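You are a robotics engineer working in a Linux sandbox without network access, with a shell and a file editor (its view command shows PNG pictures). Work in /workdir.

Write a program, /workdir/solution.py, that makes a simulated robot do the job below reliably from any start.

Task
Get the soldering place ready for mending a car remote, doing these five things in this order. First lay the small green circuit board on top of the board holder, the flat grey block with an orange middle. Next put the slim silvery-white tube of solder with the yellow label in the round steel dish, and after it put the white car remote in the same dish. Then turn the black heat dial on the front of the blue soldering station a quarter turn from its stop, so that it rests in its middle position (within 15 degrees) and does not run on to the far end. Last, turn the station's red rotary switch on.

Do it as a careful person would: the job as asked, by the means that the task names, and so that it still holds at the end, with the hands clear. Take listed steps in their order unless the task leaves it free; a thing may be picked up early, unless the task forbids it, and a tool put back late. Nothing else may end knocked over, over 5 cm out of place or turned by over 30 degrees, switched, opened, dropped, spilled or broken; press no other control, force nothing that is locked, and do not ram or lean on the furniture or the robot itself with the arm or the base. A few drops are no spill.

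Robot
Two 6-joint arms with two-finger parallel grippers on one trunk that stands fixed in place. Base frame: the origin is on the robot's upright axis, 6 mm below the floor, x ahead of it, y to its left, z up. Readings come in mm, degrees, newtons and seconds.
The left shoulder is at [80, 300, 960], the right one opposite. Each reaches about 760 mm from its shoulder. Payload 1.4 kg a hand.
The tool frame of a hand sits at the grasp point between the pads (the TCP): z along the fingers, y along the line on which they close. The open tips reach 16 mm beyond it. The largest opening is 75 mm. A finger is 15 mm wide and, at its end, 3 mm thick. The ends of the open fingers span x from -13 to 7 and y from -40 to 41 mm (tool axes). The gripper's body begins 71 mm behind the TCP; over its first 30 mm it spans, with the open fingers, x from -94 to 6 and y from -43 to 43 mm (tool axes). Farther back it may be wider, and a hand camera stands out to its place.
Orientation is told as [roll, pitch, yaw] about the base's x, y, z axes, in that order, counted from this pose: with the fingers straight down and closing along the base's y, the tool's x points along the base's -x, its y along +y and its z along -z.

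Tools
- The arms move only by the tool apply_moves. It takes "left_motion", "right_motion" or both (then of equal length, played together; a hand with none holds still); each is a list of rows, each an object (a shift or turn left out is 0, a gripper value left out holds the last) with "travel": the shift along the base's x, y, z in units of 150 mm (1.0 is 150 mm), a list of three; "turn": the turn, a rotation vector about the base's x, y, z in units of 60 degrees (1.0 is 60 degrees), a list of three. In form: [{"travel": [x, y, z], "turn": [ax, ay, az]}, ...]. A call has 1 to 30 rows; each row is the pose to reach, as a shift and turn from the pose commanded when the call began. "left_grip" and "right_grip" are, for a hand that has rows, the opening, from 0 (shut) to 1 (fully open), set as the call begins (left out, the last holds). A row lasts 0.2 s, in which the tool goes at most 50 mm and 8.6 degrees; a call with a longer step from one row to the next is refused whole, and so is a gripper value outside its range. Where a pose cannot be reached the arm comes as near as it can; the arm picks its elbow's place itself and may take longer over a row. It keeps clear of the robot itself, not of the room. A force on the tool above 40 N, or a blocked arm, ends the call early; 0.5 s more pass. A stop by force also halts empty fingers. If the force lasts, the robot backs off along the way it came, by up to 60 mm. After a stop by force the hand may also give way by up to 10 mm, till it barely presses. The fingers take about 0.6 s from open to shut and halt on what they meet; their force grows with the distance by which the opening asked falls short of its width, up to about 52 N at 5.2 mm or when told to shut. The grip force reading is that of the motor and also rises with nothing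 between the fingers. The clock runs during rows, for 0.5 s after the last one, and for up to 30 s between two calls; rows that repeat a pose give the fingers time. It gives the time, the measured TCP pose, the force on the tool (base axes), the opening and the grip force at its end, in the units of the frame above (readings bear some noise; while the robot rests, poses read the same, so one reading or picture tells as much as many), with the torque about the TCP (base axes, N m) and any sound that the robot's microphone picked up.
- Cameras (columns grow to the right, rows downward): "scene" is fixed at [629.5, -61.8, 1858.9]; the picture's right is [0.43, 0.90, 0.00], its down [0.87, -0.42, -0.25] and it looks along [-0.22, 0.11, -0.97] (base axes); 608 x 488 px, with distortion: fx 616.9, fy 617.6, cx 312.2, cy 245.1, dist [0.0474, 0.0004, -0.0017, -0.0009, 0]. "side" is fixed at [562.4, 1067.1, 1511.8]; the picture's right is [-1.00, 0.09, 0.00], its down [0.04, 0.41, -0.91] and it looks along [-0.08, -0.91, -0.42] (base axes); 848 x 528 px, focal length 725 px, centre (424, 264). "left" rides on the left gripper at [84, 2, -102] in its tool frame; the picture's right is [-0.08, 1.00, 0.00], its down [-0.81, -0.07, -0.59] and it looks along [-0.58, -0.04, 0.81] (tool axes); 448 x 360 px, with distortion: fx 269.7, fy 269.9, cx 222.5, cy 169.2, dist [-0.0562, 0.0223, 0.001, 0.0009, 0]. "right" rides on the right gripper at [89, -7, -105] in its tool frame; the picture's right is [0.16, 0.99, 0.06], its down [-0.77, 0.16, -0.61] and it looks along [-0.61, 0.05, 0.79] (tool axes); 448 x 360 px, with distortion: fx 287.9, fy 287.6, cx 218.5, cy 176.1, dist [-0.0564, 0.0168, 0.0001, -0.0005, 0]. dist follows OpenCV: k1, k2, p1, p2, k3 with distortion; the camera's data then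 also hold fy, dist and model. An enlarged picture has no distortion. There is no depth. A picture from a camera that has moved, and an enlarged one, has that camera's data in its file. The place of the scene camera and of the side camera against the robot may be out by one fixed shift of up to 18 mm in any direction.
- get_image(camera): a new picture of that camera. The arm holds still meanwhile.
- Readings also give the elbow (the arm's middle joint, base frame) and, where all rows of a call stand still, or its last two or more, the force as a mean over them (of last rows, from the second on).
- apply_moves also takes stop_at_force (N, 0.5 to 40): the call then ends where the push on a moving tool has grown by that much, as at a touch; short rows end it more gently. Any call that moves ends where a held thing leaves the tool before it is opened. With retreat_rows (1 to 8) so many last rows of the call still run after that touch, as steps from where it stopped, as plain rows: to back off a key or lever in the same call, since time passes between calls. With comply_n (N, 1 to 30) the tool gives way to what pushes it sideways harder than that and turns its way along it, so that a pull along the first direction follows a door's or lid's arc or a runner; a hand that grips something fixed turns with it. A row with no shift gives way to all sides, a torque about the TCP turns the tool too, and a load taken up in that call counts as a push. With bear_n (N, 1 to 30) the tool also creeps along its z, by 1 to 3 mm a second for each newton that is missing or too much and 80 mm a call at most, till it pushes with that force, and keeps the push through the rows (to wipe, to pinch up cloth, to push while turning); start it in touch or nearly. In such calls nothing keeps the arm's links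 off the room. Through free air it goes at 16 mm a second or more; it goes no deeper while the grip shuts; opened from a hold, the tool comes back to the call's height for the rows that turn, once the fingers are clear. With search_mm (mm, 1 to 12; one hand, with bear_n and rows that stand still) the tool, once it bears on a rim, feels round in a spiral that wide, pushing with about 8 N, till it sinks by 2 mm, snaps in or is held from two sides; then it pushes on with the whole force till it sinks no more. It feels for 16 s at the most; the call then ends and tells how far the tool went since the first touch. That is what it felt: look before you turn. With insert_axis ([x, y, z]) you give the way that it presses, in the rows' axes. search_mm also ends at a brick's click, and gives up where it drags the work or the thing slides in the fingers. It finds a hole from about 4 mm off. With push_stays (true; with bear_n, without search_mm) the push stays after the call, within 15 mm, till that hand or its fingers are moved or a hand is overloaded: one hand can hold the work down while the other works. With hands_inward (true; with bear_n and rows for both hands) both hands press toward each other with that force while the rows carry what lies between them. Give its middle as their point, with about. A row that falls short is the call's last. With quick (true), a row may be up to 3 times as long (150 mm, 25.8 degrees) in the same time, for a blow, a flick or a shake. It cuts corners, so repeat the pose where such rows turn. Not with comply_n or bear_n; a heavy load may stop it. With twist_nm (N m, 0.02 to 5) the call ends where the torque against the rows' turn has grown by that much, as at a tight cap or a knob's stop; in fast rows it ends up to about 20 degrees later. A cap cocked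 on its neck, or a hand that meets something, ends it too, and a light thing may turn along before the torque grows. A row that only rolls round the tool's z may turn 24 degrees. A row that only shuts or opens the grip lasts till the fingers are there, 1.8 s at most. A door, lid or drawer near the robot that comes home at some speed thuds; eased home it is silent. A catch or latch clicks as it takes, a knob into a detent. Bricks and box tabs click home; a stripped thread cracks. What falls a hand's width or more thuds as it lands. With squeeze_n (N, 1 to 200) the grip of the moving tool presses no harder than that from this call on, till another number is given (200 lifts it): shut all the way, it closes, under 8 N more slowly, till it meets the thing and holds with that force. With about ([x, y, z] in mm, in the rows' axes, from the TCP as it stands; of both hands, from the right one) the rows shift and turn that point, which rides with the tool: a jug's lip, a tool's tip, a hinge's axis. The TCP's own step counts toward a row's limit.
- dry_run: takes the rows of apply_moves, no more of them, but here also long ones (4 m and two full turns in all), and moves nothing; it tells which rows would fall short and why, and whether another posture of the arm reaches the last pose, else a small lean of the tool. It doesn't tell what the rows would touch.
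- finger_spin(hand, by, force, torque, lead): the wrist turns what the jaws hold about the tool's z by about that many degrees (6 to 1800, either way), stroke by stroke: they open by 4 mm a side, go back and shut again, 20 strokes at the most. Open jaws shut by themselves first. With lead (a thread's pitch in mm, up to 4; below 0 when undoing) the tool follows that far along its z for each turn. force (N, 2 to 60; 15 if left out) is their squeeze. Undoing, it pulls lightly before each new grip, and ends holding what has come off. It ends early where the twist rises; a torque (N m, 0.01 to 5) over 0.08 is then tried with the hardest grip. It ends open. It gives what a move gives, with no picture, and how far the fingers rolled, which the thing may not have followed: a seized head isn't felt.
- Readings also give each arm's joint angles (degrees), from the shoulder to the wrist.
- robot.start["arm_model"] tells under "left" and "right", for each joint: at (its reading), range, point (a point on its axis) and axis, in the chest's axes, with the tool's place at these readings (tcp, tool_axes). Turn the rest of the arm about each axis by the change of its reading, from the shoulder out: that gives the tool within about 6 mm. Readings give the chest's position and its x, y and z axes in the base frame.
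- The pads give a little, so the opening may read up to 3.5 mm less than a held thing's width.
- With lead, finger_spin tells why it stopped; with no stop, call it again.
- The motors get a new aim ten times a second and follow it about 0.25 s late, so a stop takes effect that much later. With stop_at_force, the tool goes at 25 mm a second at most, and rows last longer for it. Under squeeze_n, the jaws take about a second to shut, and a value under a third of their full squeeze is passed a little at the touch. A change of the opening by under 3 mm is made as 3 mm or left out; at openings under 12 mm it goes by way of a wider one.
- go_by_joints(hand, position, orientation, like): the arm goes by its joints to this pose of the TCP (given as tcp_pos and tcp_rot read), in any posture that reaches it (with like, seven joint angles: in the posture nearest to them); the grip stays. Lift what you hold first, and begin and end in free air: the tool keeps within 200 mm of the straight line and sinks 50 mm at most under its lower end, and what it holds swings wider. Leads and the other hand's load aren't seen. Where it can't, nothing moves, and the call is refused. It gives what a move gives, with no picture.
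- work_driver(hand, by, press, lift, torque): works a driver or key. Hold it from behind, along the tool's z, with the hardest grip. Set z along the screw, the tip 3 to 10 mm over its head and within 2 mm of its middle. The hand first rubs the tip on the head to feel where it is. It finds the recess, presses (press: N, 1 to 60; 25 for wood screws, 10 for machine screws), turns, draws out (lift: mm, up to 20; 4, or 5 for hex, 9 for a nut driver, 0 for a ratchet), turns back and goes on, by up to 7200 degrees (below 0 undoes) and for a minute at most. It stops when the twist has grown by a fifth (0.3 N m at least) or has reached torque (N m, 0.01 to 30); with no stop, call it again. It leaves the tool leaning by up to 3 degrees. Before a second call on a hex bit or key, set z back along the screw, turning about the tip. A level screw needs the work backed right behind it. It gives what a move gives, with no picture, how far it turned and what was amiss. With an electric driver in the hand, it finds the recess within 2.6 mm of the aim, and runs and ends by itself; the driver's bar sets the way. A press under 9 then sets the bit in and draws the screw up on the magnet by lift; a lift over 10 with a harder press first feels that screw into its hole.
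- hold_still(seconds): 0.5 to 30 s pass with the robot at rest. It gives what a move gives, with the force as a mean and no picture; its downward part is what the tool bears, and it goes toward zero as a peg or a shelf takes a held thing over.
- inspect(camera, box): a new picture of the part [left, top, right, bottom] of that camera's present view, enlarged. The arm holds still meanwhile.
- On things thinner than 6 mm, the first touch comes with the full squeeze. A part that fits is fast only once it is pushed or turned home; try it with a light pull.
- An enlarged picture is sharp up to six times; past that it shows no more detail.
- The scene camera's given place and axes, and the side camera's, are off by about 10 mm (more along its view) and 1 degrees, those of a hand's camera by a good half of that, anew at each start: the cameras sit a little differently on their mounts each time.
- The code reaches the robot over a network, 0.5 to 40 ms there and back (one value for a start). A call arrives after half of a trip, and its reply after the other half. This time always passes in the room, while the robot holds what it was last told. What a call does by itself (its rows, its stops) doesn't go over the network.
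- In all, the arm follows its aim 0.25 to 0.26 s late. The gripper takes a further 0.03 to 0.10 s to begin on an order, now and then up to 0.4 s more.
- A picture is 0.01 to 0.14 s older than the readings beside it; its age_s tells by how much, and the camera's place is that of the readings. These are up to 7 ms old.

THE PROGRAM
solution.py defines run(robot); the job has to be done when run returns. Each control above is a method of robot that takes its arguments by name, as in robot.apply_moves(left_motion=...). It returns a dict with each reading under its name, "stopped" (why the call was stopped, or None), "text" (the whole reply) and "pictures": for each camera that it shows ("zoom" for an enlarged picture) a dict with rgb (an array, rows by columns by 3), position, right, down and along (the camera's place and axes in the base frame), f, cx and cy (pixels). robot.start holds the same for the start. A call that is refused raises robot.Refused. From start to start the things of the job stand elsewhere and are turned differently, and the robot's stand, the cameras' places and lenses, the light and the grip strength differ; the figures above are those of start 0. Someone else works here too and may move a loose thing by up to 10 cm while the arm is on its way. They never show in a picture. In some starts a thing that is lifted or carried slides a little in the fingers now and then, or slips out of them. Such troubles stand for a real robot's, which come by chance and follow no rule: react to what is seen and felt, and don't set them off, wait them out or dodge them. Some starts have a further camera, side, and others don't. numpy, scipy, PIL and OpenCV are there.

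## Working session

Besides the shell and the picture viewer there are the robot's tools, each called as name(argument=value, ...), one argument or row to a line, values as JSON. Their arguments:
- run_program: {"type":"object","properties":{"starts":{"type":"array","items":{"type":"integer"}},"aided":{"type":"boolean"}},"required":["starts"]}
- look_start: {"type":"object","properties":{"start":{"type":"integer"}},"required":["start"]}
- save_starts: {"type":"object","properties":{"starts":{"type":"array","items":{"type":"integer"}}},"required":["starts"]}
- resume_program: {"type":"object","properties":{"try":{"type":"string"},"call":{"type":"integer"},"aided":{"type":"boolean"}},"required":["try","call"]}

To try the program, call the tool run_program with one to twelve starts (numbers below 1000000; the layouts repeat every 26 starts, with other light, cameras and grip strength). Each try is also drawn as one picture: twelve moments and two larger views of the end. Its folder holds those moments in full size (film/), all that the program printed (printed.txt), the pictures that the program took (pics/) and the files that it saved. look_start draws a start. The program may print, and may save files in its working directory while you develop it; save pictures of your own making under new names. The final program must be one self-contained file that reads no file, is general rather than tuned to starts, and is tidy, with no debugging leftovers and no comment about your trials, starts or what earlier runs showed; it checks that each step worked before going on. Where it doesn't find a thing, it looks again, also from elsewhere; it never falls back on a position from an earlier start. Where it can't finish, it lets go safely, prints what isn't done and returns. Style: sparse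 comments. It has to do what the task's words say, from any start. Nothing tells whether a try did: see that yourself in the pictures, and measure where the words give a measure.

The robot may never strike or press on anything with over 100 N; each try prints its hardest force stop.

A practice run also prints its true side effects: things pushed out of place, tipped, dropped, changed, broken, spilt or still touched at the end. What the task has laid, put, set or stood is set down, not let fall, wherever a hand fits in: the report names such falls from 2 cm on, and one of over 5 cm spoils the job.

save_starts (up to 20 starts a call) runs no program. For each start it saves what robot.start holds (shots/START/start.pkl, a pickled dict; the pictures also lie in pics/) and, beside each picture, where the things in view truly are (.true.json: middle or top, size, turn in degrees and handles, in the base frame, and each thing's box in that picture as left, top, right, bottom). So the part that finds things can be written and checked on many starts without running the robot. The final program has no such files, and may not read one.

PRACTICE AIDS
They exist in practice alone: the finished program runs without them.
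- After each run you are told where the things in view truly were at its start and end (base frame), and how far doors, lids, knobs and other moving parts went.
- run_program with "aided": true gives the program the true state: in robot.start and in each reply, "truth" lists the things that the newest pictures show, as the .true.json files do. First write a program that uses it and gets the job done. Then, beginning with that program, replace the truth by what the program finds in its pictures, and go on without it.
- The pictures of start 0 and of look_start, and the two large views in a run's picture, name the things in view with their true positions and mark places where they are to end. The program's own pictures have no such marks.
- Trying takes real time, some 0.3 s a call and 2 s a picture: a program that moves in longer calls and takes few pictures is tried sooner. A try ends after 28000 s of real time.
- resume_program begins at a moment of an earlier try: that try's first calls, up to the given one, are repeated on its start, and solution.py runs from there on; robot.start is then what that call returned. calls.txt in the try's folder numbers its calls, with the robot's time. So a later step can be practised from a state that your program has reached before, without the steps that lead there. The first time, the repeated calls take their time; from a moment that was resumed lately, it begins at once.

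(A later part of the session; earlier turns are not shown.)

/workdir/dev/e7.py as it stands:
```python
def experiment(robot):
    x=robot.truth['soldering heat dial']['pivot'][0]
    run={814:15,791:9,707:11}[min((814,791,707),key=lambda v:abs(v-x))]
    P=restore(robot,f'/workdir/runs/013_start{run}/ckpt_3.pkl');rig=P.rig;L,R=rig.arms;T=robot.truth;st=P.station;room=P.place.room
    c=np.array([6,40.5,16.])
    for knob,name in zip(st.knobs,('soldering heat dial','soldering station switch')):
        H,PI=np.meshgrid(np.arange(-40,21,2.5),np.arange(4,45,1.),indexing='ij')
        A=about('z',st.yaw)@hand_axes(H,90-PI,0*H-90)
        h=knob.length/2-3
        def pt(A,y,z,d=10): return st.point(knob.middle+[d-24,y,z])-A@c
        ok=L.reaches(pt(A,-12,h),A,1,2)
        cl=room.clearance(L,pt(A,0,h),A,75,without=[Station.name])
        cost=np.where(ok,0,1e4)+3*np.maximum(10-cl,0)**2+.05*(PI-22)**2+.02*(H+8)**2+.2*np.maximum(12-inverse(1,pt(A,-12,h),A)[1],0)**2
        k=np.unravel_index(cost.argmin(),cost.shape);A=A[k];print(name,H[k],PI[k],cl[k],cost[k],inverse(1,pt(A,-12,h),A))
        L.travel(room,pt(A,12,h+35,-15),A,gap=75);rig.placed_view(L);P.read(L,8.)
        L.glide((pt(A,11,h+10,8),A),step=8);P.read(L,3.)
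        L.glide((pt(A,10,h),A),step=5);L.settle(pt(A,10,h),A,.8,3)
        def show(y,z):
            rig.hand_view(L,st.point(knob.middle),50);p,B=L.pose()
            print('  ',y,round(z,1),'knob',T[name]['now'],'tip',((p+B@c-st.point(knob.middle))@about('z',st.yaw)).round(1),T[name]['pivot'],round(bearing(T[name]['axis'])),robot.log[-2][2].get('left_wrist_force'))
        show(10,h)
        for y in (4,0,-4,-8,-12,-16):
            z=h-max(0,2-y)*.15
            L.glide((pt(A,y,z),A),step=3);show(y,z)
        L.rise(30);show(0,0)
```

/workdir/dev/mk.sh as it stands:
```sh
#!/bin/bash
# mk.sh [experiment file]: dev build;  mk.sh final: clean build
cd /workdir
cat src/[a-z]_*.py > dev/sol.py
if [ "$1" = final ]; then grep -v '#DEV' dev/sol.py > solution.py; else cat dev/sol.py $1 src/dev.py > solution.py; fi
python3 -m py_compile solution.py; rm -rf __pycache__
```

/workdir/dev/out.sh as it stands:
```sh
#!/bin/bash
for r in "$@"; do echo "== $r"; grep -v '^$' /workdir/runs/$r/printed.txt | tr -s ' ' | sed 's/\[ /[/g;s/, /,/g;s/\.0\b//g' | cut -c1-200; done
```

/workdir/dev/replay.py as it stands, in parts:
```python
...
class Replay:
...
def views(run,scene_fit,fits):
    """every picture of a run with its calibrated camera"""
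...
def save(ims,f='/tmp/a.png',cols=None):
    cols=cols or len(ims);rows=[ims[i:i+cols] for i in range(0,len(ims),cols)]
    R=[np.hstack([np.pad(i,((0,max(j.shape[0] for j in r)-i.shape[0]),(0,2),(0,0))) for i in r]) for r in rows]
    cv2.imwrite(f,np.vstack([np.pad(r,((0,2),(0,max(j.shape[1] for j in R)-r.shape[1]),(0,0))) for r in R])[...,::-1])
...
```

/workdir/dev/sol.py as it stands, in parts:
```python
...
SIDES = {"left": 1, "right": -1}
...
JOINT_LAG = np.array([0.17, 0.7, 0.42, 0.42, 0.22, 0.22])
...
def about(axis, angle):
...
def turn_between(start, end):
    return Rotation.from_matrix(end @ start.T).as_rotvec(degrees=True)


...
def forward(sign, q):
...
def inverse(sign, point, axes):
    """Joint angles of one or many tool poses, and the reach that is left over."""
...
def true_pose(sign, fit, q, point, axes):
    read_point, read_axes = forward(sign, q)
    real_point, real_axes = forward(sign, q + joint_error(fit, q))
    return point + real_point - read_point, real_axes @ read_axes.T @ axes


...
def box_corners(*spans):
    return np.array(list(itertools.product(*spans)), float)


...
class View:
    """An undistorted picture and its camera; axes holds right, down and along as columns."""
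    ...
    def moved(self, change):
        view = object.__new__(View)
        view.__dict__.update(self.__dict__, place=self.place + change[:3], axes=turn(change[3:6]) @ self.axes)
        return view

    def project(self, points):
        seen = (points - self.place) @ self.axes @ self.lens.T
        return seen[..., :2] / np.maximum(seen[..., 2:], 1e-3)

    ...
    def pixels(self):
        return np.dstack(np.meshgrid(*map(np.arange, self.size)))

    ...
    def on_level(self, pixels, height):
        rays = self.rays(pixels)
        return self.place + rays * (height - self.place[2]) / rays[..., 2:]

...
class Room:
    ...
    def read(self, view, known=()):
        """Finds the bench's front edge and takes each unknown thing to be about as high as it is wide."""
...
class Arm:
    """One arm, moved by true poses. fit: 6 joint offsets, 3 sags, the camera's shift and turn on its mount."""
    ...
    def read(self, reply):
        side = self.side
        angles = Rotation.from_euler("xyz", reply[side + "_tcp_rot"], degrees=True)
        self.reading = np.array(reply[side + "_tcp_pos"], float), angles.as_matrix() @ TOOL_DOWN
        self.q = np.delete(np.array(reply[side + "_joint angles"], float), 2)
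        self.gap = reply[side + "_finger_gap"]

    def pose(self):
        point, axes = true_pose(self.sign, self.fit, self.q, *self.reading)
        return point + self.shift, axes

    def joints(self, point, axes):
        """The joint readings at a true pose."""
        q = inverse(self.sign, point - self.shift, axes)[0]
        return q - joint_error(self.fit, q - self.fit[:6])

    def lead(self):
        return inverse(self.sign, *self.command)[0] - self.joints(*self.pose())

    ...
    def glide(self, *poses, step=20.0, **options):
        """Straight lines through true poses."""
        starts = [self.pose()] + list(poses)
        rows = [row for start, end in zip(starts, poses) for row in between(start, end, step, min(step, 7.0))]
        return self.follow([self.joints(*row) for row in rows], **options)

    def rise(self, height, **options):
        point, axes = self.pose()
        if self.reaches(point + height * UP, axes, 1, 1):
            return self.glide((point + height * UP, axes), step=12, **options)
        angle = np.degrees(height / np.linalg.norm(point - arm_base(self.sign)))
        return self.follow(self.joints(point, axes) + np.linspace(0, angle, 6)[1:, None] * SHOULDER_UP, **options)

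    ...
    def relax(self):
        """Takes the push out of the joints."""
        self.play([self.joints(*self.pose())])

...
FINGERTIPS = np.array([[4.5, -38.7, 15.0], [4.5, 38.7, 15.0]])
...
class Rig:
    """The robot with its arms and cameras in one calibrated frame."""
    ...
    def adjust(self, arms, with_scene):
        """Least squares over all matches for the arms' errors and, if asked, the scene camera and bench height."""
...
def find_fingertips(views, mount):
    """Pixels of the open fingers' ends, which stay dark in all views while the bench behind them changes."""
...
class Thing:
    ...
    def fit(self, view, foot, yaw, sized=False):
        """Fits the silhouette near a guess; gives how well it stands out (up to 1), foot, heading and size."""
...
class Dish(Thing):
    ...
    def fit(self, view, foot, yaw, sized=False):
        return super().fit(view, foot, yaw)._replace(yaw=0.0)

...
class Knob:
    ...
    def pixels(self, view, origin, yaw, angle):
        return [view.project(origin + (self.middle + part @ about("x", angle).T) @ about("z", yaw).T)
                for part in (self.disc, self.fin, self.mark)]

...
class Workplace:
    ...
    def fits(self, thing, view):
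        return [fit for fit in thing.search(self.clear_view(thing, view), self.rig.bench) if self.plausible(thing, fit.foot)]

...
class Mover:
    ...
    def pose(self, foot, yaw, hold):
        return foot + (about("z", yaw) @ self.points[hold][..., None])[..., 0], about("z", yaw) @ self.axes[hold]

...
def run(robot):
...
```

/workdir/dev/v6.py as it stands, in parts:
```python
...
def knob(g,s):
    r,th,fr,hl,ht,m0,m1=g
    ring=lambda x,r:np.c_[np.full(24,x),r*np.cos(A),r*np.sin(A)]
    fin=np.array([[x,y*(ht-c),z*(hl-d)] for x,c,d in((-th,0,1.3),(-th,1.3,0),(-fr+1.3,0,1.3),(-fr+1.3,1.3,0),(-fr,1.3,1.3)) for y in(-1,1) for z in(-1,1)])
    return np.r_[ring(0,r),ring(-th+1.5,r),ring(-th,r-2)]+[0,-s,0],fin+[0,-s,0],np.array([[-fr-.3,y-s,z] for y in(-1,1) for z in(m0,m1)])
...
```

View /tmp/a.png

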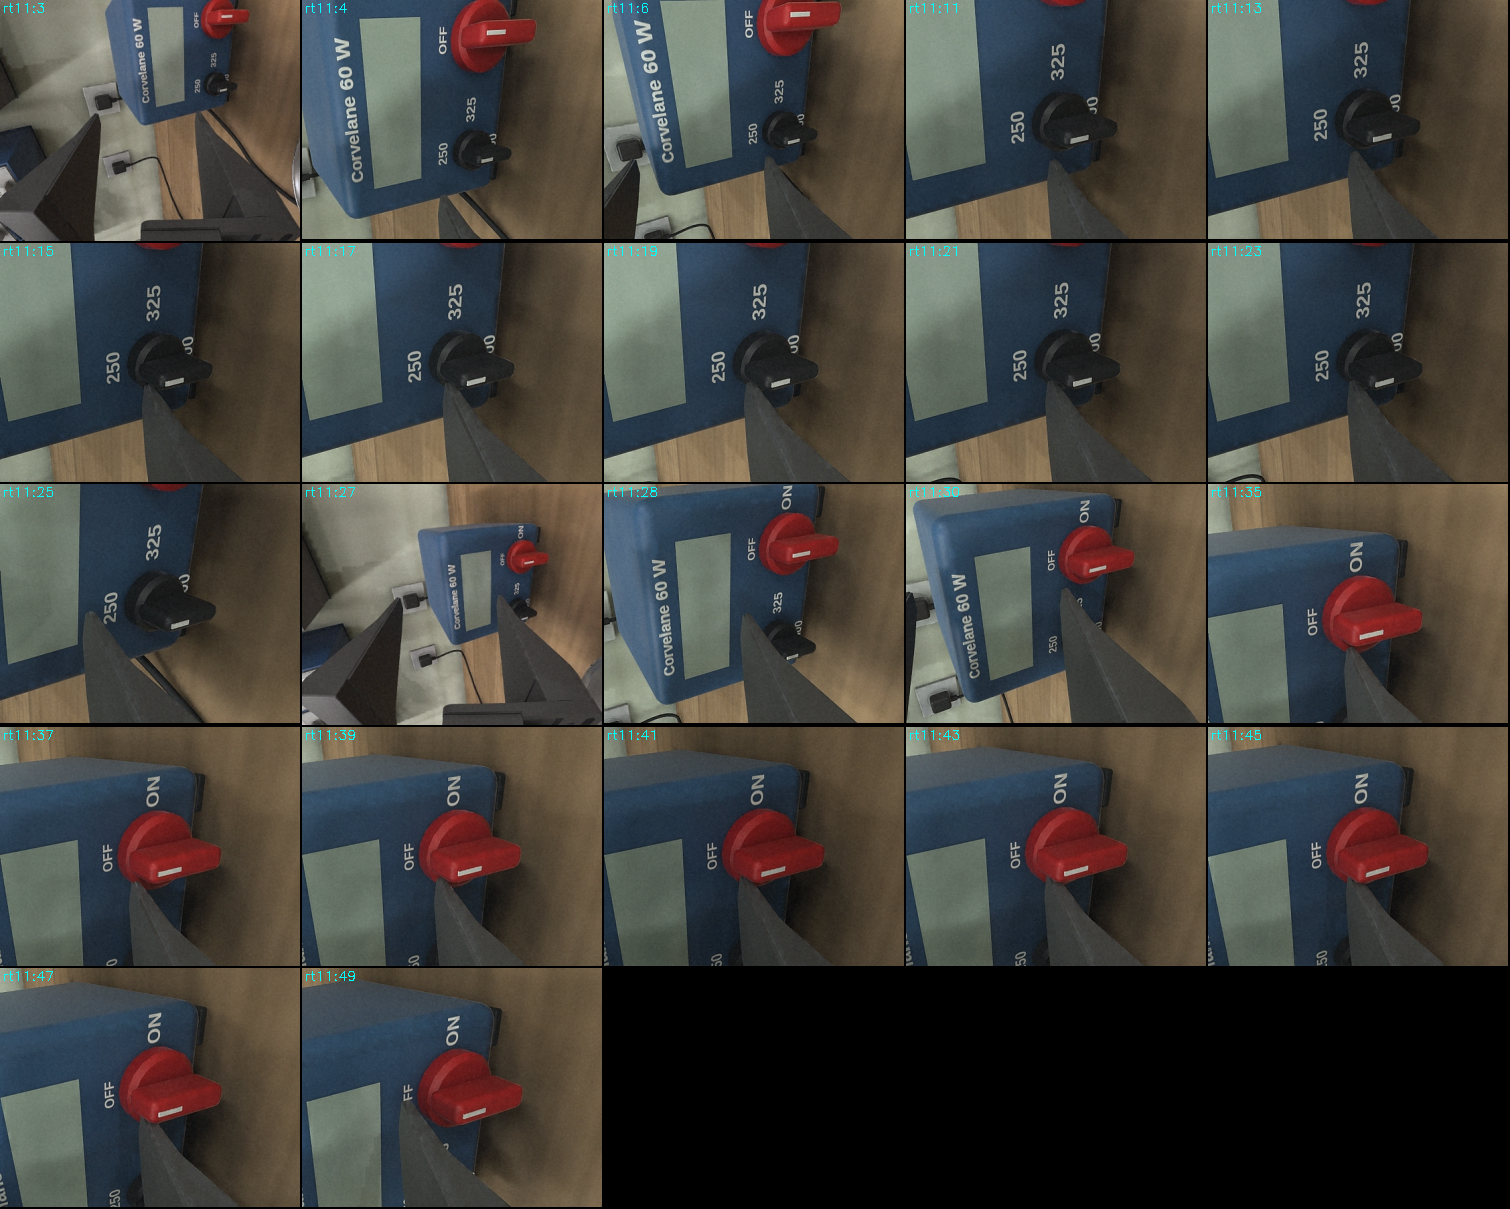

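```bash
cd /workdir/dev && cat > rx.py <<'EOF'
# replay an experiment offline, collecting hand views: rx(run, experiment file)
from replay import *
import sol
def rx(run,f):
    r=Replay(run);r.truth={t['name']:t for t in r.start.get('truth',[])}
    for n,k,o in r.log: r.truth={**{t['name']:t for t in o.get('truth') or []},**r.truth}
    V=[];S={}
    def rest(robot,path):
        class U(pickle.Unpickler):
            def persistent_load(s,n): return r if n=='ROBOT' else getattr(sol,n)
        S['P']=U(open(path,'rb')).load();return S['P']
    hv=Rig.hand_view
    def hand_view(self,arm,*a):
        v=hv(self,arm,*a);v.i=r.i;v.pose=arm.pose();v.gap=arm.gap;v.st=S['P'].station.origin.copy(),S['P'].station.yaw;V.append(v);return v
    Rig.hand_view=hand_view
    g=dict(vars(sol),restore=rest);exec(open(f).read(),g)
    with contextlib.redirect_stdout(io.StringIO()): g['experiment'](r)
    Rig.hand_view=hv
    return S['P'],{v.i:v for v in V}
EOF
cat > k6.py <<'EOF'
from rx import *
P,V=rx('014_start11','e7.py');st=P.station;ims=[]
print(P.rig.arms[0].fit,P.rig.tips[P.rig.arms[0]],P.rig.arms[0].mount.moved(P.rig.arms[0].fit[9:]).project(FINGERTIPS))
for i in(11,17,25,35,39,49):
    v=V[i];o,yaw=v.st;kn=st.knobs[i>26];m=v.project(o+about('z',yaw)@(kn.middle+[-14,4,3]));s=2.5
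    M=np.array([[s,0,250-s*m[0]],[0,s,250-s*m[1]]]);im=np.clip(cv2.warpAffine(v.rgb,M,(500,500),flags=cv2.INTER_CUBIC)*2.2,0,255).astype(np.uint8)
    f=lambda px:np.round(px*s+M[:,2]).astype(np.int32)
    p,A=v.pose
    def wire(P8,col):
        for a,b in itertools.combinations(range(8),2):
            if bin(a^b).count('1')==1: cv2.line(im,tuple(map(int,f(v.project(P8[a])))),tuple(map(int,f(v.project(P8[b])))),col)
    wire(o+(kn.middle+box_corners([-9,-24],np.array([-.5,.5])*kn.thickness,np.array([-.5,.5])*kn.length))@about('z',yaw).T,(255,255,0))
    cv2.polylines(im,[cv2.convexHull(f(kn.pixels(v,o,yaw,0)[0]))],True,(0,255,0))
    wire(p+box_corners([-7,6],[37.5,40.5],[16,14])@A.T,(0,255,255))
    ims.append(im);print(i,v.size,v.lens[0,0],((v.place-o)@about('z',yaw)).round())
save(ims,cols=3)
EOF
python3 k6.py
```

```text
[  1.87   0.14   0.05  -5.41   3.21   5.2    0.6   -0.38  -0.22 -10.81   0.06   8.31  -0.2    0.08  -0.33] [[141.35 170.86]
 [295.96 167.12]] [[142.57 170.98]
 [294.47 167.89]]
11 [448 358] 486.2 [-113.  -45.   75.]
17 [448 358] 492.9 [-112.  -53.   75.]
25 [448 358] 569.0 [-115.  -68.  104.]
35 [448 358] 488.1 [-114. -101.   77.]
39 [448 358] 491.4 [-112. -109.   79.]
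49 [448 358] 563.0 [-114. -125.  101.]
```

View /tmp/a.png

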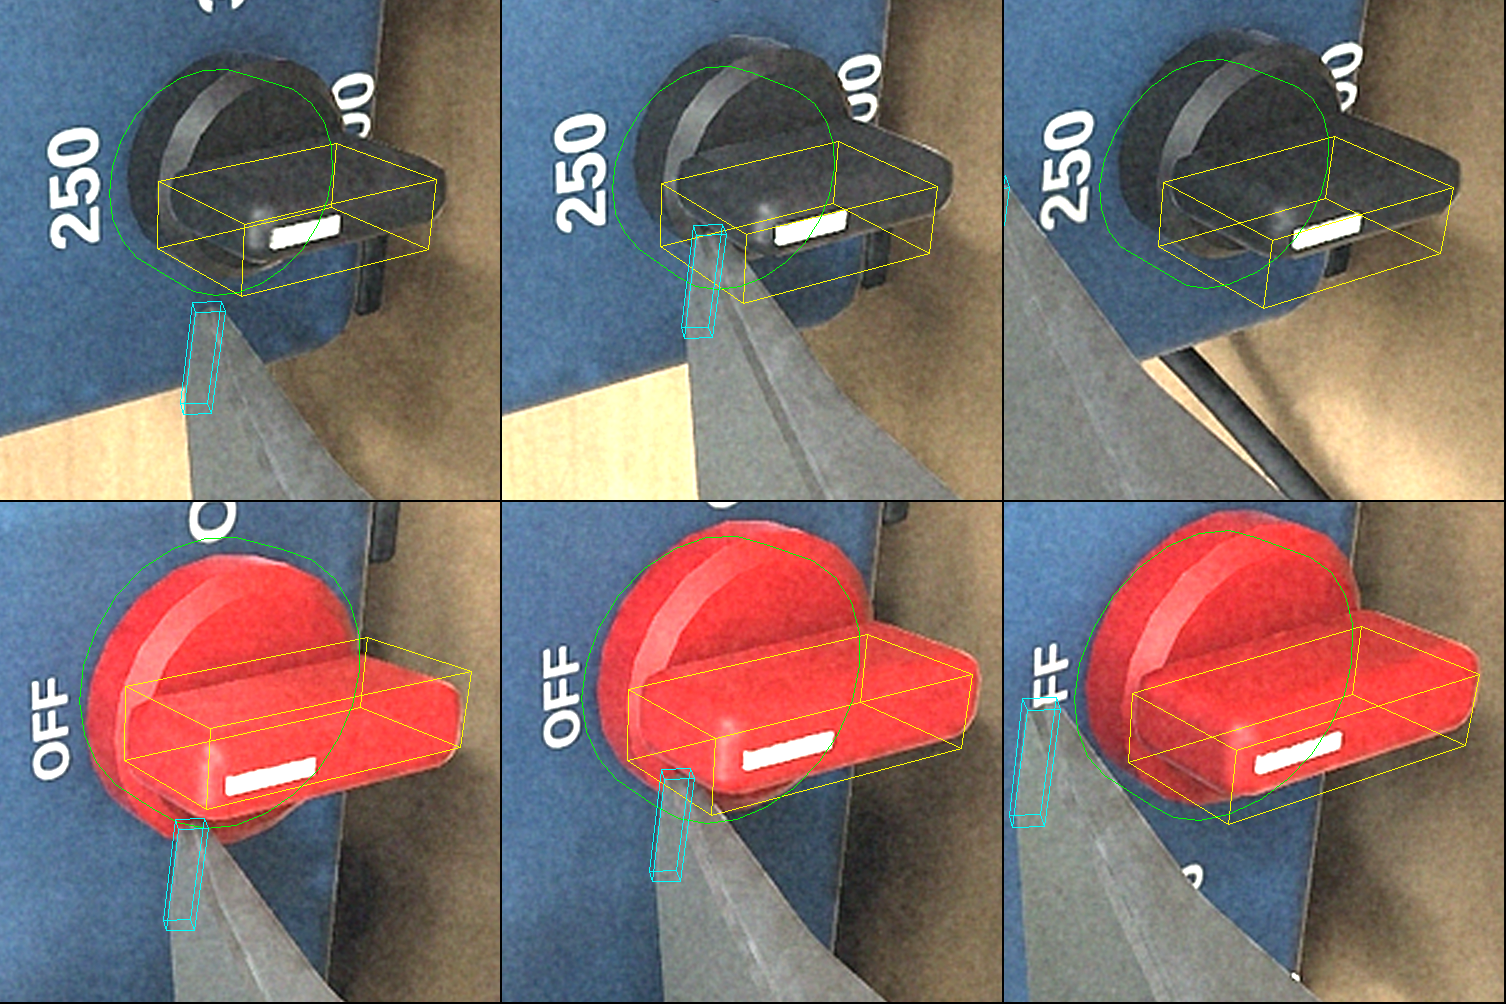

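```bash
cd /workdir/dev && cat > k7.py <<'EOF'
from rx import *
D=[];pl=Arm.play
def play(self,*a,**k):
    r=pl(self,*a,**k);o=self.robot.log[self.robot.i][2];q=inverse(self.sign,*self.reading)[0]
    p,A=forward(self.sign,q);P,B=forward(self.sign,q+.01*np.eye(6))
    J=np.c_[(P-p)/1000,np.radians([turn_between(A,b) for b in B])]/np.radians(.01)
    D.append((np.radians(inverse(self.sign,*self.command)[0]-q),-J@np.r_[o[self.side+'_wrist_force'],o[self.side+'_torque']]));return r
Arm.play=play
rx('014_start11','e7.py')
D=np.array(D)
for j in range(6):
    c=np.polyfit(D[:,0,j],D[:,1,j],1);print(j,c,np.std(np.polyval(c,D[:,0,j])-D[:,1,j]),np.degrees([D[:,0,j].min(),D[:,0,j].max()]))
print(np.degrees(D[4:14,0]))
EOF
python3 k7.py
```

```text
0 [81.43 -0.04] 0.38552654895885713 [-0.33  1.14]
1 [46.29 -0.42] 0.5053813337963903 [-0.92  1.46]
2 [108.01   0.26] 0.42303938555370785 [-1.1   0.28]
3 [10.51 -0.49] 0.48762487168917557 [-1.51  0.77]
4 [9.39 0.03] 0.16800639361417427 [-2.08  0.67]
5 [16.21  0.04] 0.07413329367569779 [-0.16  0.68]
[[ 0.01  0.83  0.28  0.   -0.35 -0.05]
 [-0.03 -0.49  0.28 -0.   -0.07 -0.02]
 [ 0.36  0.67 -0.54  0.52  0.59  0.4 ]
 [ 0.33  0.76 -0.74  0.63  0.67  0.4 ]
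 [ 0.57  0.89 -0.9   0.77  0.46  0.48]
 [ 0.71  0.88 -0.6   0.27 -0.3   0.49]
 [ 0.91  1.08 -0.57 -0.27 -1.06  0.62]
 [ 1.05  1.46 -1.05 -0.91 -1.58  0.64]
 [ 0.18 -0.71 -0.67  0.6  -0.66  0.44]
 [ 0.2  -0.53 -0.08 -0.12  0.22  0.26]]
```

```bash
cd /workdir
python3 - <<'EOF'
s=open('dev/e7.py').read()
a=s.index("        for y in (4,0")
s=s[:a]+'''        L.glide((pt(A,1,h),A),step=3);show(1,h)
        q=L.joints(pt(A,1,h),A);p,B=forward(1,q);PP,BB=forward(1,q+.01*np.eye(6));J=(PP+BB@c-p-B@c)/1000/np.radians(.01)
        for F in (2,3.5,5,6.5,8,10,12):
            dq=np.degrees(J@(about('z',st.yaw)@[0,-F,-.1*F])/[80,80,80,10,10,10])
            L.play(np.linspace(inverse(1,*L.command)[0],q+dq,5)[[1,2,3,4,4]]);show(F,h)
            if T[name]['now']>50 or np.linalg.norm(L.pose()[0]-pt(A,1,h))>15: break
        L.relax();L.rise(30);show(0,0)
'''
s=s.replace("h=knob.length/2-3","h=knob.length/2-3.5")
open('dev/e8.py','w').write(s)
EOF
dev/mk.sh dev/e8.py
```

```text
(no output)
```

resume_program(
  try="013_start11",
  call=109,
  aided=true,
)

```text
start 11: the program ran to its end; ended at 232 s after 55 calls; force stops 0; side effects: none; picture: runs/015_start11/film.png
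truly, at the start (base frame, mm): remote circuit board middle [416.0, -195.0, 905.0], turned -78.0 degrees; board holder middle [547.0, -337.0, 914.0], turned -170.0 degrees; solder dispenser middle [442.0, -34.0, 911.0], turned -132.0 degrees; steel parts dish middle [538.0, 137.0, 924.0], turned -99.0 degrees; car remote middle [385.0, 130.0, 910.0], turned 107.0 degrees; soldering heat dial middle [697.0, 136.0, 933.0], turned to 0.0 degrees (shut 0.0, open 180.0); soldering station switch middle [701.0, 78.0, 933.0], turned to 0.0 degrees (shut 0.0, open 90.0); grimy lock cylinder middle [450.0, 447.0, 919.0], turned 39.0 degrees; service bench pliers drawer middle [551.0, -296.0, 792.0], slid to 0.0 (shut 0.0, open 320.0); ultrasonic start key middle [473.0, 564.0, 973.0], slid to -0.0 (shut 0.0, open 3.0); grimy lock cylinder middle [448.0, 340.0, 919.0], turned 8.0 degrees; service bench drivers drawer middle [500.0, 448.0, 792.0], slid to 0.0 (shut 0.0, open 320.0); sponge middle [391.0, 809.0, 920.0]; ultrasonic cleaner lid middle [587.0, 632.0, 1058.0], turned to -0.0 degrees (shut 0.0, open 95.0); iron rest middle [666.0, -135.0, 932.0], turned -86.0 degrees; soldering iron middle [667.0, -150.0, 952.0], turned -86.0 degrees
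truly, at the end (base frame, mm): remote circuit board middle [549.0, -337.0, 925.0], turned 10.0 degrees; board holder middle [547.0, -337.0, 914.0], turned -170.0 degrees; solder dispenser middle [546.0, 143.0, 925.0], turned -59.0 degrees; steel parts dish middle [538.0, 137.0, 924.0], turned -99.0 degrees; car remote middle [505.0, 114.0, 924.0], turned 124.0 degrees; soldering heat dial middle [694.0, 109.0, 933.0], turned to 1.8 degrees (shut 0.0, open 180.0); soldering station switch middle [712.0, 54.0, 933.0], turned to 0.7 degrees (shut 0.0, open 90.0); soldering iron middle [667.0, -150.0, 952.0], turned -86.0 degrees; soldering station middle [769.0, 104.0, 958.0], turned -72.0 degrees; iron rest middle [666.0, -135.0, 932.0], turned -86.0 degrees; soldering iron lead middle [576.0, 106.0, 910.0]; soldering station cord middle [917.0, 215.0, 924.0]; shell two drawer middle [941.0, 44.0, 1244.0], slid to 0.0 (shut 0.0, open 110.0); shell three drawer middle [948.0, -55.0, 1244.0], slid to 0.0 (shut 0.0, open 110.0); shell one drawer middle [935.0, 144.0, 1244.0], slid to 0.0 (shut 0.0, open 110.0); shell four drawer middle [955.0, -155.0, 1244.0], slid to 0.0 (shut 0.0, open 110.0)
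truly, parts that move: soldering heat dial turns from 0 (shut) to 180 (open) degrees: 0 at the start, 0 to 5.8 on the way, 1.8 at the end; soldering station switch turns from 0 (shut) to 90 (open) degrees: 0 at the start, 0 to 3.1 on the way, 0.7 at the end; service bench pliers drawer slides from 0 (shut) to 320 (open) mm: 0 at the start, 0 to 0 on the way, 0 at the end; ultrasonic start key slides from 0 (shut) to 3 (open) mm: -0 at the start, -0 to -0 on the way, -0 at the end; service bench drivers drawer slides from 0 (shut) to 320 (open) mm: 0 at the start, 0 to 0 on the way, 0 at the end; ultrasonic cleaner lid turns from 0 (shut) to 95 (open) degrees: -0 at the start, -0 to -0 on the way, -0 at the end; drill press guard turns from 0 (shut) to 110 (open) degrees: 0 at the start, 0 to 0 on the way, 0 at the end; shell one drawer slides from 0 (shut) to 110 (open) mm: 0 at the start, 0 to 0 on the way, 0 at the end
```

```bash
cd /workdir && dev/out.sh 015_start11
```

```text
== 015_start11
soldering heat dial -7.5 22 10.853044988727174 0.005 (array([14.43,46.59,74.1 ,-8.47,97.9 ,93.21]),np.float64(69.878711263659))
 travel lift 16 clear 12
 truth [(0,[707,137,933],4),(0,[711,79,933],4)]
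 station moved by [0.3 2.9 2.6 0.3 2.7 1.1] [0.24 0.91]
 truth [(0,[707,137,933],4),(0,[711,79,933],4)]
 station moved by [0.2 3. -0.9 0.2 3.8 1.5] [0.23 0.9 ]
 10 7.5 knob 0 tip [-13.7 10.7 7.1] [707,137,933] 4 [-1.4,-0.2,1.2]
 1 7.5 knob 0 tip [-14.3 1.5 7. ] [707,137,933] 4 [-5.9,1.1,-0.2]
 2 7.5 knob 0 tip [-15.2 -0.9 7.5] [707,137,933] 4 [-0.3,2.4,0.3]
 3.5 7.5 knob 0.2 tip [-15.6 -1.7 7.4] [707,137,933] 4 [-2.3,3.7,-0.5]
 5 7.5 knob 1.2 tip [-16.3 -2.5 7.4] [707,137,933] 4 [-5.7,4.9,0.3]
 6.5 7.5 knob 2.1 tip [-16.5 -3.6 7.4] [707,137,933] 4 [-3.4,5.5,0.3]
 8 7.5 knob 2.6 tip [-17.1 -4.2 7.6] [707,137,933] 4 [-4.3,8.8,0.7]
 10 7.5 knob 5.8 tip [-22.9 -19.8 7.9] [705,124,933] 12 [-3.3,8.2,0.7]
 0 0 knob 2.1 tip [-22.5 -18.5 36.3] [705,123,933] 12 [-0.2,-0.7,-2.1]
soldering station switch -7.5 22 18.768183849631814 0.005 (array([19.87,50.78,65.06,-3.19,103.35,95.5 ]),np.float64(50.83795543487747))
 truth [(2.1,[705,123,933],12),(0,[717,67,933],12)]
 station moved by [-4.7 -18.3 0. 7.9 4.4 -1. ] [0.25 0.91]
 truth [(2.1,[705,123,933],12),(0,[717,67,933],12)]
 station moved by [-0.3 -0.3 -0.9 0.1 1.7 -0.2] [0.06 0.9 ]
 10 11.5 knob 0 tip [-14.1 9.7 11.4] [717,67,933] 12 [4.9,-1.5,-0.3]
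 1 11.5 knob 0.2 tip [-12.3 5.2 10.3] [717,67,933] 12 [-5.7,3.2,-0.8]
 2 11.5 knob 0.2 tip [-13.6 3.8 10.4] [717,67,933] 12 [-4.5,3.4,-0.4]
 3.5 11.5 knob 0.7 tip [-14.3 3.3 9.6] [717,67,933] 12 [-0.7,3.7,1]
 5 11.5 knob 1 tip [-15. 2.4 9.7] [717,67,933] 12 [-4,5.8,-0.3]
 6.5 11.5 knob 2 tip [-15.4 1.5 9.9] [717,67,933] 12 [-2.2,6.9,-0.5]
 8 11.5 knob 3.1 tip [-15.8 0.7 10.5] [717,66,933] 12 [-4.9,8.2,0.5]
 10 11.5 knob 0.7 tip [-60.8 -71.7 23. ] [722,57,933] 19 [-11.4,3.9,-0.8]
 0 0 knob 0.7 tip [-61.4 -71.7 50.2] [722,57,933] 19 [1.8,-1.2,-1.9]
cpu 4
```

```bash
cd /workdir/dev && cat > k8.py <<'EOF'
from replay import *
import sol,sys
run_=sys.argv[1];r=Replay(run_);r.truth={}
S={};sol.checkpoint=lambda robot,P,tag:S.update(P=P)
m=Rig.match;M=[]
def match(self,arm,view,wide):
    o=m(self,arm,view,wide)
    if o is not None: M.append((r.i,arm.lead(),len(arm.load)))
    return o
Rig.match=match
try:
    with contextlib.redirect_stdout(io.StringIO()): run(r)
except Exception as e: print('end',repr(e),r.i)
rig=S['P'].rig;rig.robot=None
for a in rig.arms: a.robot=None
pickle.dump((rig,M),open(f'/tmp/m_{run_}.pkl','wb'));print(len(M),len(rig.matches))
EOF
(python3 k8.py 013_start11 & python3 k8.py 013_start15; wait; python3 k8.py 013_start9)
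```

```text
22 22
30 30
30 30
```

```bash
cd /workdir/dev && cat > k9.py <<'EOF'
from replay import *
for run_ in('013_start11','013_start15','013_start9'):
    rig,M=pickle.load(open(f'/tmp/m_{run_}.pkl','rb'));arms=rig.arms
    def errors(values,mask):
        sf=values[30:37];fits=dict(zip(arms,values[:30].reshape(2,15)));b=values[37:]
        scene=rig.overview.moved(sf);mounts={a:a.mount.moved(f[9:]) for a,f in fits.items()}
        parts=[sf/rig.SCENE_SPREAD,b/.5]+[f/rig.ARM_SPREAD for f in fits.values()]
        parts+=[(mounts[a].project(FINGERTIPS)-rig.tips[a]).ravel()/.5 for a in arms if a in rig.tips]
        for (a,q,reading,pixels,ins,w),(i,lead,ld) in zip(rig.matches,M):
            f=fits[a].copy();f[:6]-=mask*b*np.clip(lead/JOINT_LAG*2,-1,1)
            p,A=true_pose(a.sign,f,q,*reading);pts=scene.on_level(ins,900+sf[6])
            e=w@(mounts[a].project((pts-p)@A)-pixels).ravel();parts.append(e/(1+e@e/60)**.25)
        errors.parts=parts
        return np.concatenate(parts)
    x0=np.r_[arms[0].fit,arms[1].fit,rig.scene_fit,np.zeros(6)]
    for mask in(np.zeros(6),np.ones(6)):
        o=least_squares(errors,x0,method='lm',ftol=1e-5,args=(mask,));sd=np.sqrt(np.diag(np.linalg.inv(o.jac.T@o.jac)))
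        errors(o.x,mask)
        print(run_,round(2*o.cost),'play',o.x[37:],sd[37:],'\n  parts',[round(p@p) for p in errors.parts],'\n  L',o.x[:15].round(1),'\n  R',o.x[15:30].round(1))
EOF
python3 k9.py | tr -s ' '
```

```text
013_start11 383 play [-0. 0. 0. 0. 0. 0.] [0.5 0.5 0.5 0.5 0.5 0.5] 
 parts [15, 0, 35, 7, 2, 8, 14, 5, 7, 39, 2, 8, 6, 7, 3, 8, 6, 5, 11, 6, 19, 4, 5, 125, 4, 12, 16, 3] 
 L [ 1.5 -1.6 0.2 -5. 3.1 5.1 1.5 0.5 -0.2 -11.8 0.5 9.5 0. 0.1 -0.2] 
 R [-1.6 0.8 -0.6 0.8 -0.3 0.1 0. 0.1 0.5 -4.9 3.2 4.4 -0. -0.6 -0.2]
013_start11 376 play [-0.02 0.08 -0. 0.05 -0.05 -0.04] [0.03 0.04 0.05 0.04 0.05 0.06] 
 parts [15, 0, 35, 7, 2, 8, 13, 4, 6, 38, 2, 9, 5, 6, 3, 5, 6, 6, 10, 7, 19, 5, 6, 121, 4, 11, 16, 4] 
 L [ 1.5 -1.5 0.2 -5. 3. 5.1 1.5 0.4 -0.2 -11.8 0.5 9.5 -0. 0.1 -0.2] 
 R [-1.6 0.6 -0.6 0.7 -0.3 0. 0.3 0.1 0.4 -4.9 3.4 4.3 0. -0.5 -0.1]
013_start15 300 play [-0. 0. -0. 0. 0. 0.] [0.5 0.5 0.5 0.5 0.5 0.5] 
 parts [6, 0, 10, 13, 16, 8, 4, 7, 5, 20, 8, 2, 2, 2, 8, 5, 3, 4, 2, 20, 18, 5, 6, 10, 8, 14, 4, 3, 9, 14, 10, 12, 10, 10, 7, 16] 
 L [-0.7 -0.5 0.7 -1.4 0.7 2.7 0.2 0.6 1.2 -0.1 3.3 -1.5 0.1 0.4 0. ] 
 R [-0.1 -0. -0.5 -1.8 -1.7 0.7 0.5 0.2 0.2 -6. 8.2 6.2 0.3 -0.1 -0.5]
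013_start15 273 play [ 0.06 0.1 0.04 0.07 0.03 -0.01] [0.02 0.02 0.03 0.03 0.05 0.05] 
 parts [6, 0, 9, 14, 14, 8, 3, 7, 5, 15, 5, 2, 2, 4, 5, 3, 4, 2, 2, 11, 22, 6, 7, 9, 5, 12, 3, 2, 4, 19, 6, 10, 7, 11, 7, 20] 
 L [-0.7 -0.3 0.5 -1.4 0.7 2.7 0.3 0.5 1.2 -0.1 3.3 -1.3 0.1 0.3 0. ] 
 R [-0.1 -0.2 -0.5 -1.8 -1.7 0.7 0.8 0.1 0.1 -6. 8.3 6.2 0.3 -0.2 -0.5]
013_start9 259 play [ 0. 0. 0. 0. 0. -0.] [0.5 0.5 0.5 0.5 0.5 0.5] 
 parts [8, 0, 10, 13, 24, 17, 5, 5, 2, 1, 6, 2, 5, 3, 1, 2, 5, 2, 20, 20, 7, 7, 13, 9, 5, 55, 0, 3, 1, 3, 1, 1, 0, 0, 1, 1] 
 L [ 1.5 -0.9 -0.3 -1.8 0.5 0.2 0.6 0.7 0.7 -3.5 -6.2 -0.1 -0.2 -0.4 0.1] 
 R [-2.7 -0.5 -0.1 2.3 -2.4 2.1 0.3 0.5 0.6 -1.5 0.8 3.1 -0.4 0.3 -0.1]
013_start9 212 play [ 0.14 0.01 -0.03 0.02 0.18 0.04] [0.02 0.03 0.03 0.04 0.05 0.05] 
 parts [9, 0, 10, 12, 18, 15, 2, 6, 1, 1, 4, 2, 2, 3, 0, 4, 5, 3, 12, 10, 5, 6, 7, 5, 6, 44, 1, 7, 2, 3, 1, 1, 2, 0, 3, 3] 
 L [ 1.5 -0.4 -0.5 -1.9 0.5 0.1 0.4 0.7 0.8 -3.6 -6.2 0.4 -0.2 -0.5 0.1] 
 R [-2.8 -0. -0.1 2.2 -2.5 2.1 0.2 0.3 0.6 -1.3 0.8 3.3 -0.4 0.2 -0.2]
```

```bash
cd /workdir/dev && cat > k10.py <<'EOF'
from replay import *
R=[];ims=[]
for i in range(26):
    class Rb: start=pickle.load(open(f'/workdir/shots/{i}/start.pkl','rb'))
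    for side in SIDES:
        a=Arm(Rb,side);v=View(Rb.start['pictures'][side]);t=find_fingertips([v],a.mount)
        if t is None: continue
        e=a.mount.project(FINGERTIPS);R.append([np.linalg.norm(t[0]-t[1])/np.linalg.norm(e[0]-e[1]),*(t-e).mean(0),a.gap])
        if len(ims)<8:
            im=v.rgb.copy()
            for p in t: cv2.circle(im,tuple(np.round(p).astype(int).tolist()),3,(255,0,0))
            ims.append(im[90:290,80:380])
R=np.array(R);print(len(R),np.median(R,0).round(3).tolist(),R.std(0),np.sort(R[:,0]));save(ims,cols=4)
for run_ in('013_start11','013_start15','013_start9'):
    rig,M=pickle.load(open(f'/tmp/m_{run_}.pkl','rb'));tips=rig.tips;rig.tips={};rig.adjust(rig.arms,True)
    for a in rig.arms:
        t=tips[a];print(a.fit.round(1),[(round(np.linalg.norm(t[0]-t[1])/np.linalg.norm(e[0]-e[1]),3),(t-e).mean(0)) for e in (a.mount.project(FINGERTIPS),a.mount.moved(a.fit[9:]).project(FINGERTIPS))])
EOF
python3 k10.py | tr -s ' '
```

```text
6 [1.019, -0.502, -7.421, 75.0] [0.05 2.8 9.22 0.07] [0.95 1.01 1.02 1.02 1.09 1.1 ]
[ 1.6 -1.6 0.9 -5.5 3.1 4.9 1.5 0.3 -0.4 -11.6 0.4 8.6 0. 0. -0.3] [(np.float64(1.121), array([-3.62, -8.53])), (np.float64(1.013), array([0.05, 0.76]))]
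[-1.7 0.6 -0.4 0.7 -0.3 0. 0.1 0.1 0.3 -2.8 3.6 5.7 -0. -0.6 -0.1] [(np.float64(1.063), array([-4.74, -7.14])), (np.float64(1.012), array([ 1.68, -4.9 ]))]
[-0.6 -0.4 0.6 -1.6 0.8 2.5 0.3 0.6 1. 1.5 2.5 -0.7 0.2 0.4 -0.2] [(np.float64(1.001), array([-6.87, 0.87])), (np.float64(1.015), array([-2.15, -4.03]))]
[-0.3 -0.1 0.1 -2.3 -1.7 0.4 0.5 0.1 0.1 -4.2 8.3 5. 0.2 -0.2 -0.2] [(np.float64(1.089), array([-14.85, -4.06])), (np.float64(1.029), array([-0.13, -1.49]))]
[ 1.6 -1.2 -0.1 -1.5 0.5 0.4 0.5 0.4 0.4 -4.2 -6.8 -2.8 -0.2 -0.4 0.2] [(np.float64(1.038), array([10.42, -8.17])), (np.float64(1.034), array([-1.15, 3.85]))]
[-2.7 -0.5 -0.1 2.7 -2.5 1.9 0.2 0.2 0.4 -1.3 2. 0.1 -0.4 0.3 0.1] [(np.float64(1.041), array([-3.63, 1.92])), (np.float64(1.035), array([1.77, 3.12]))]
```

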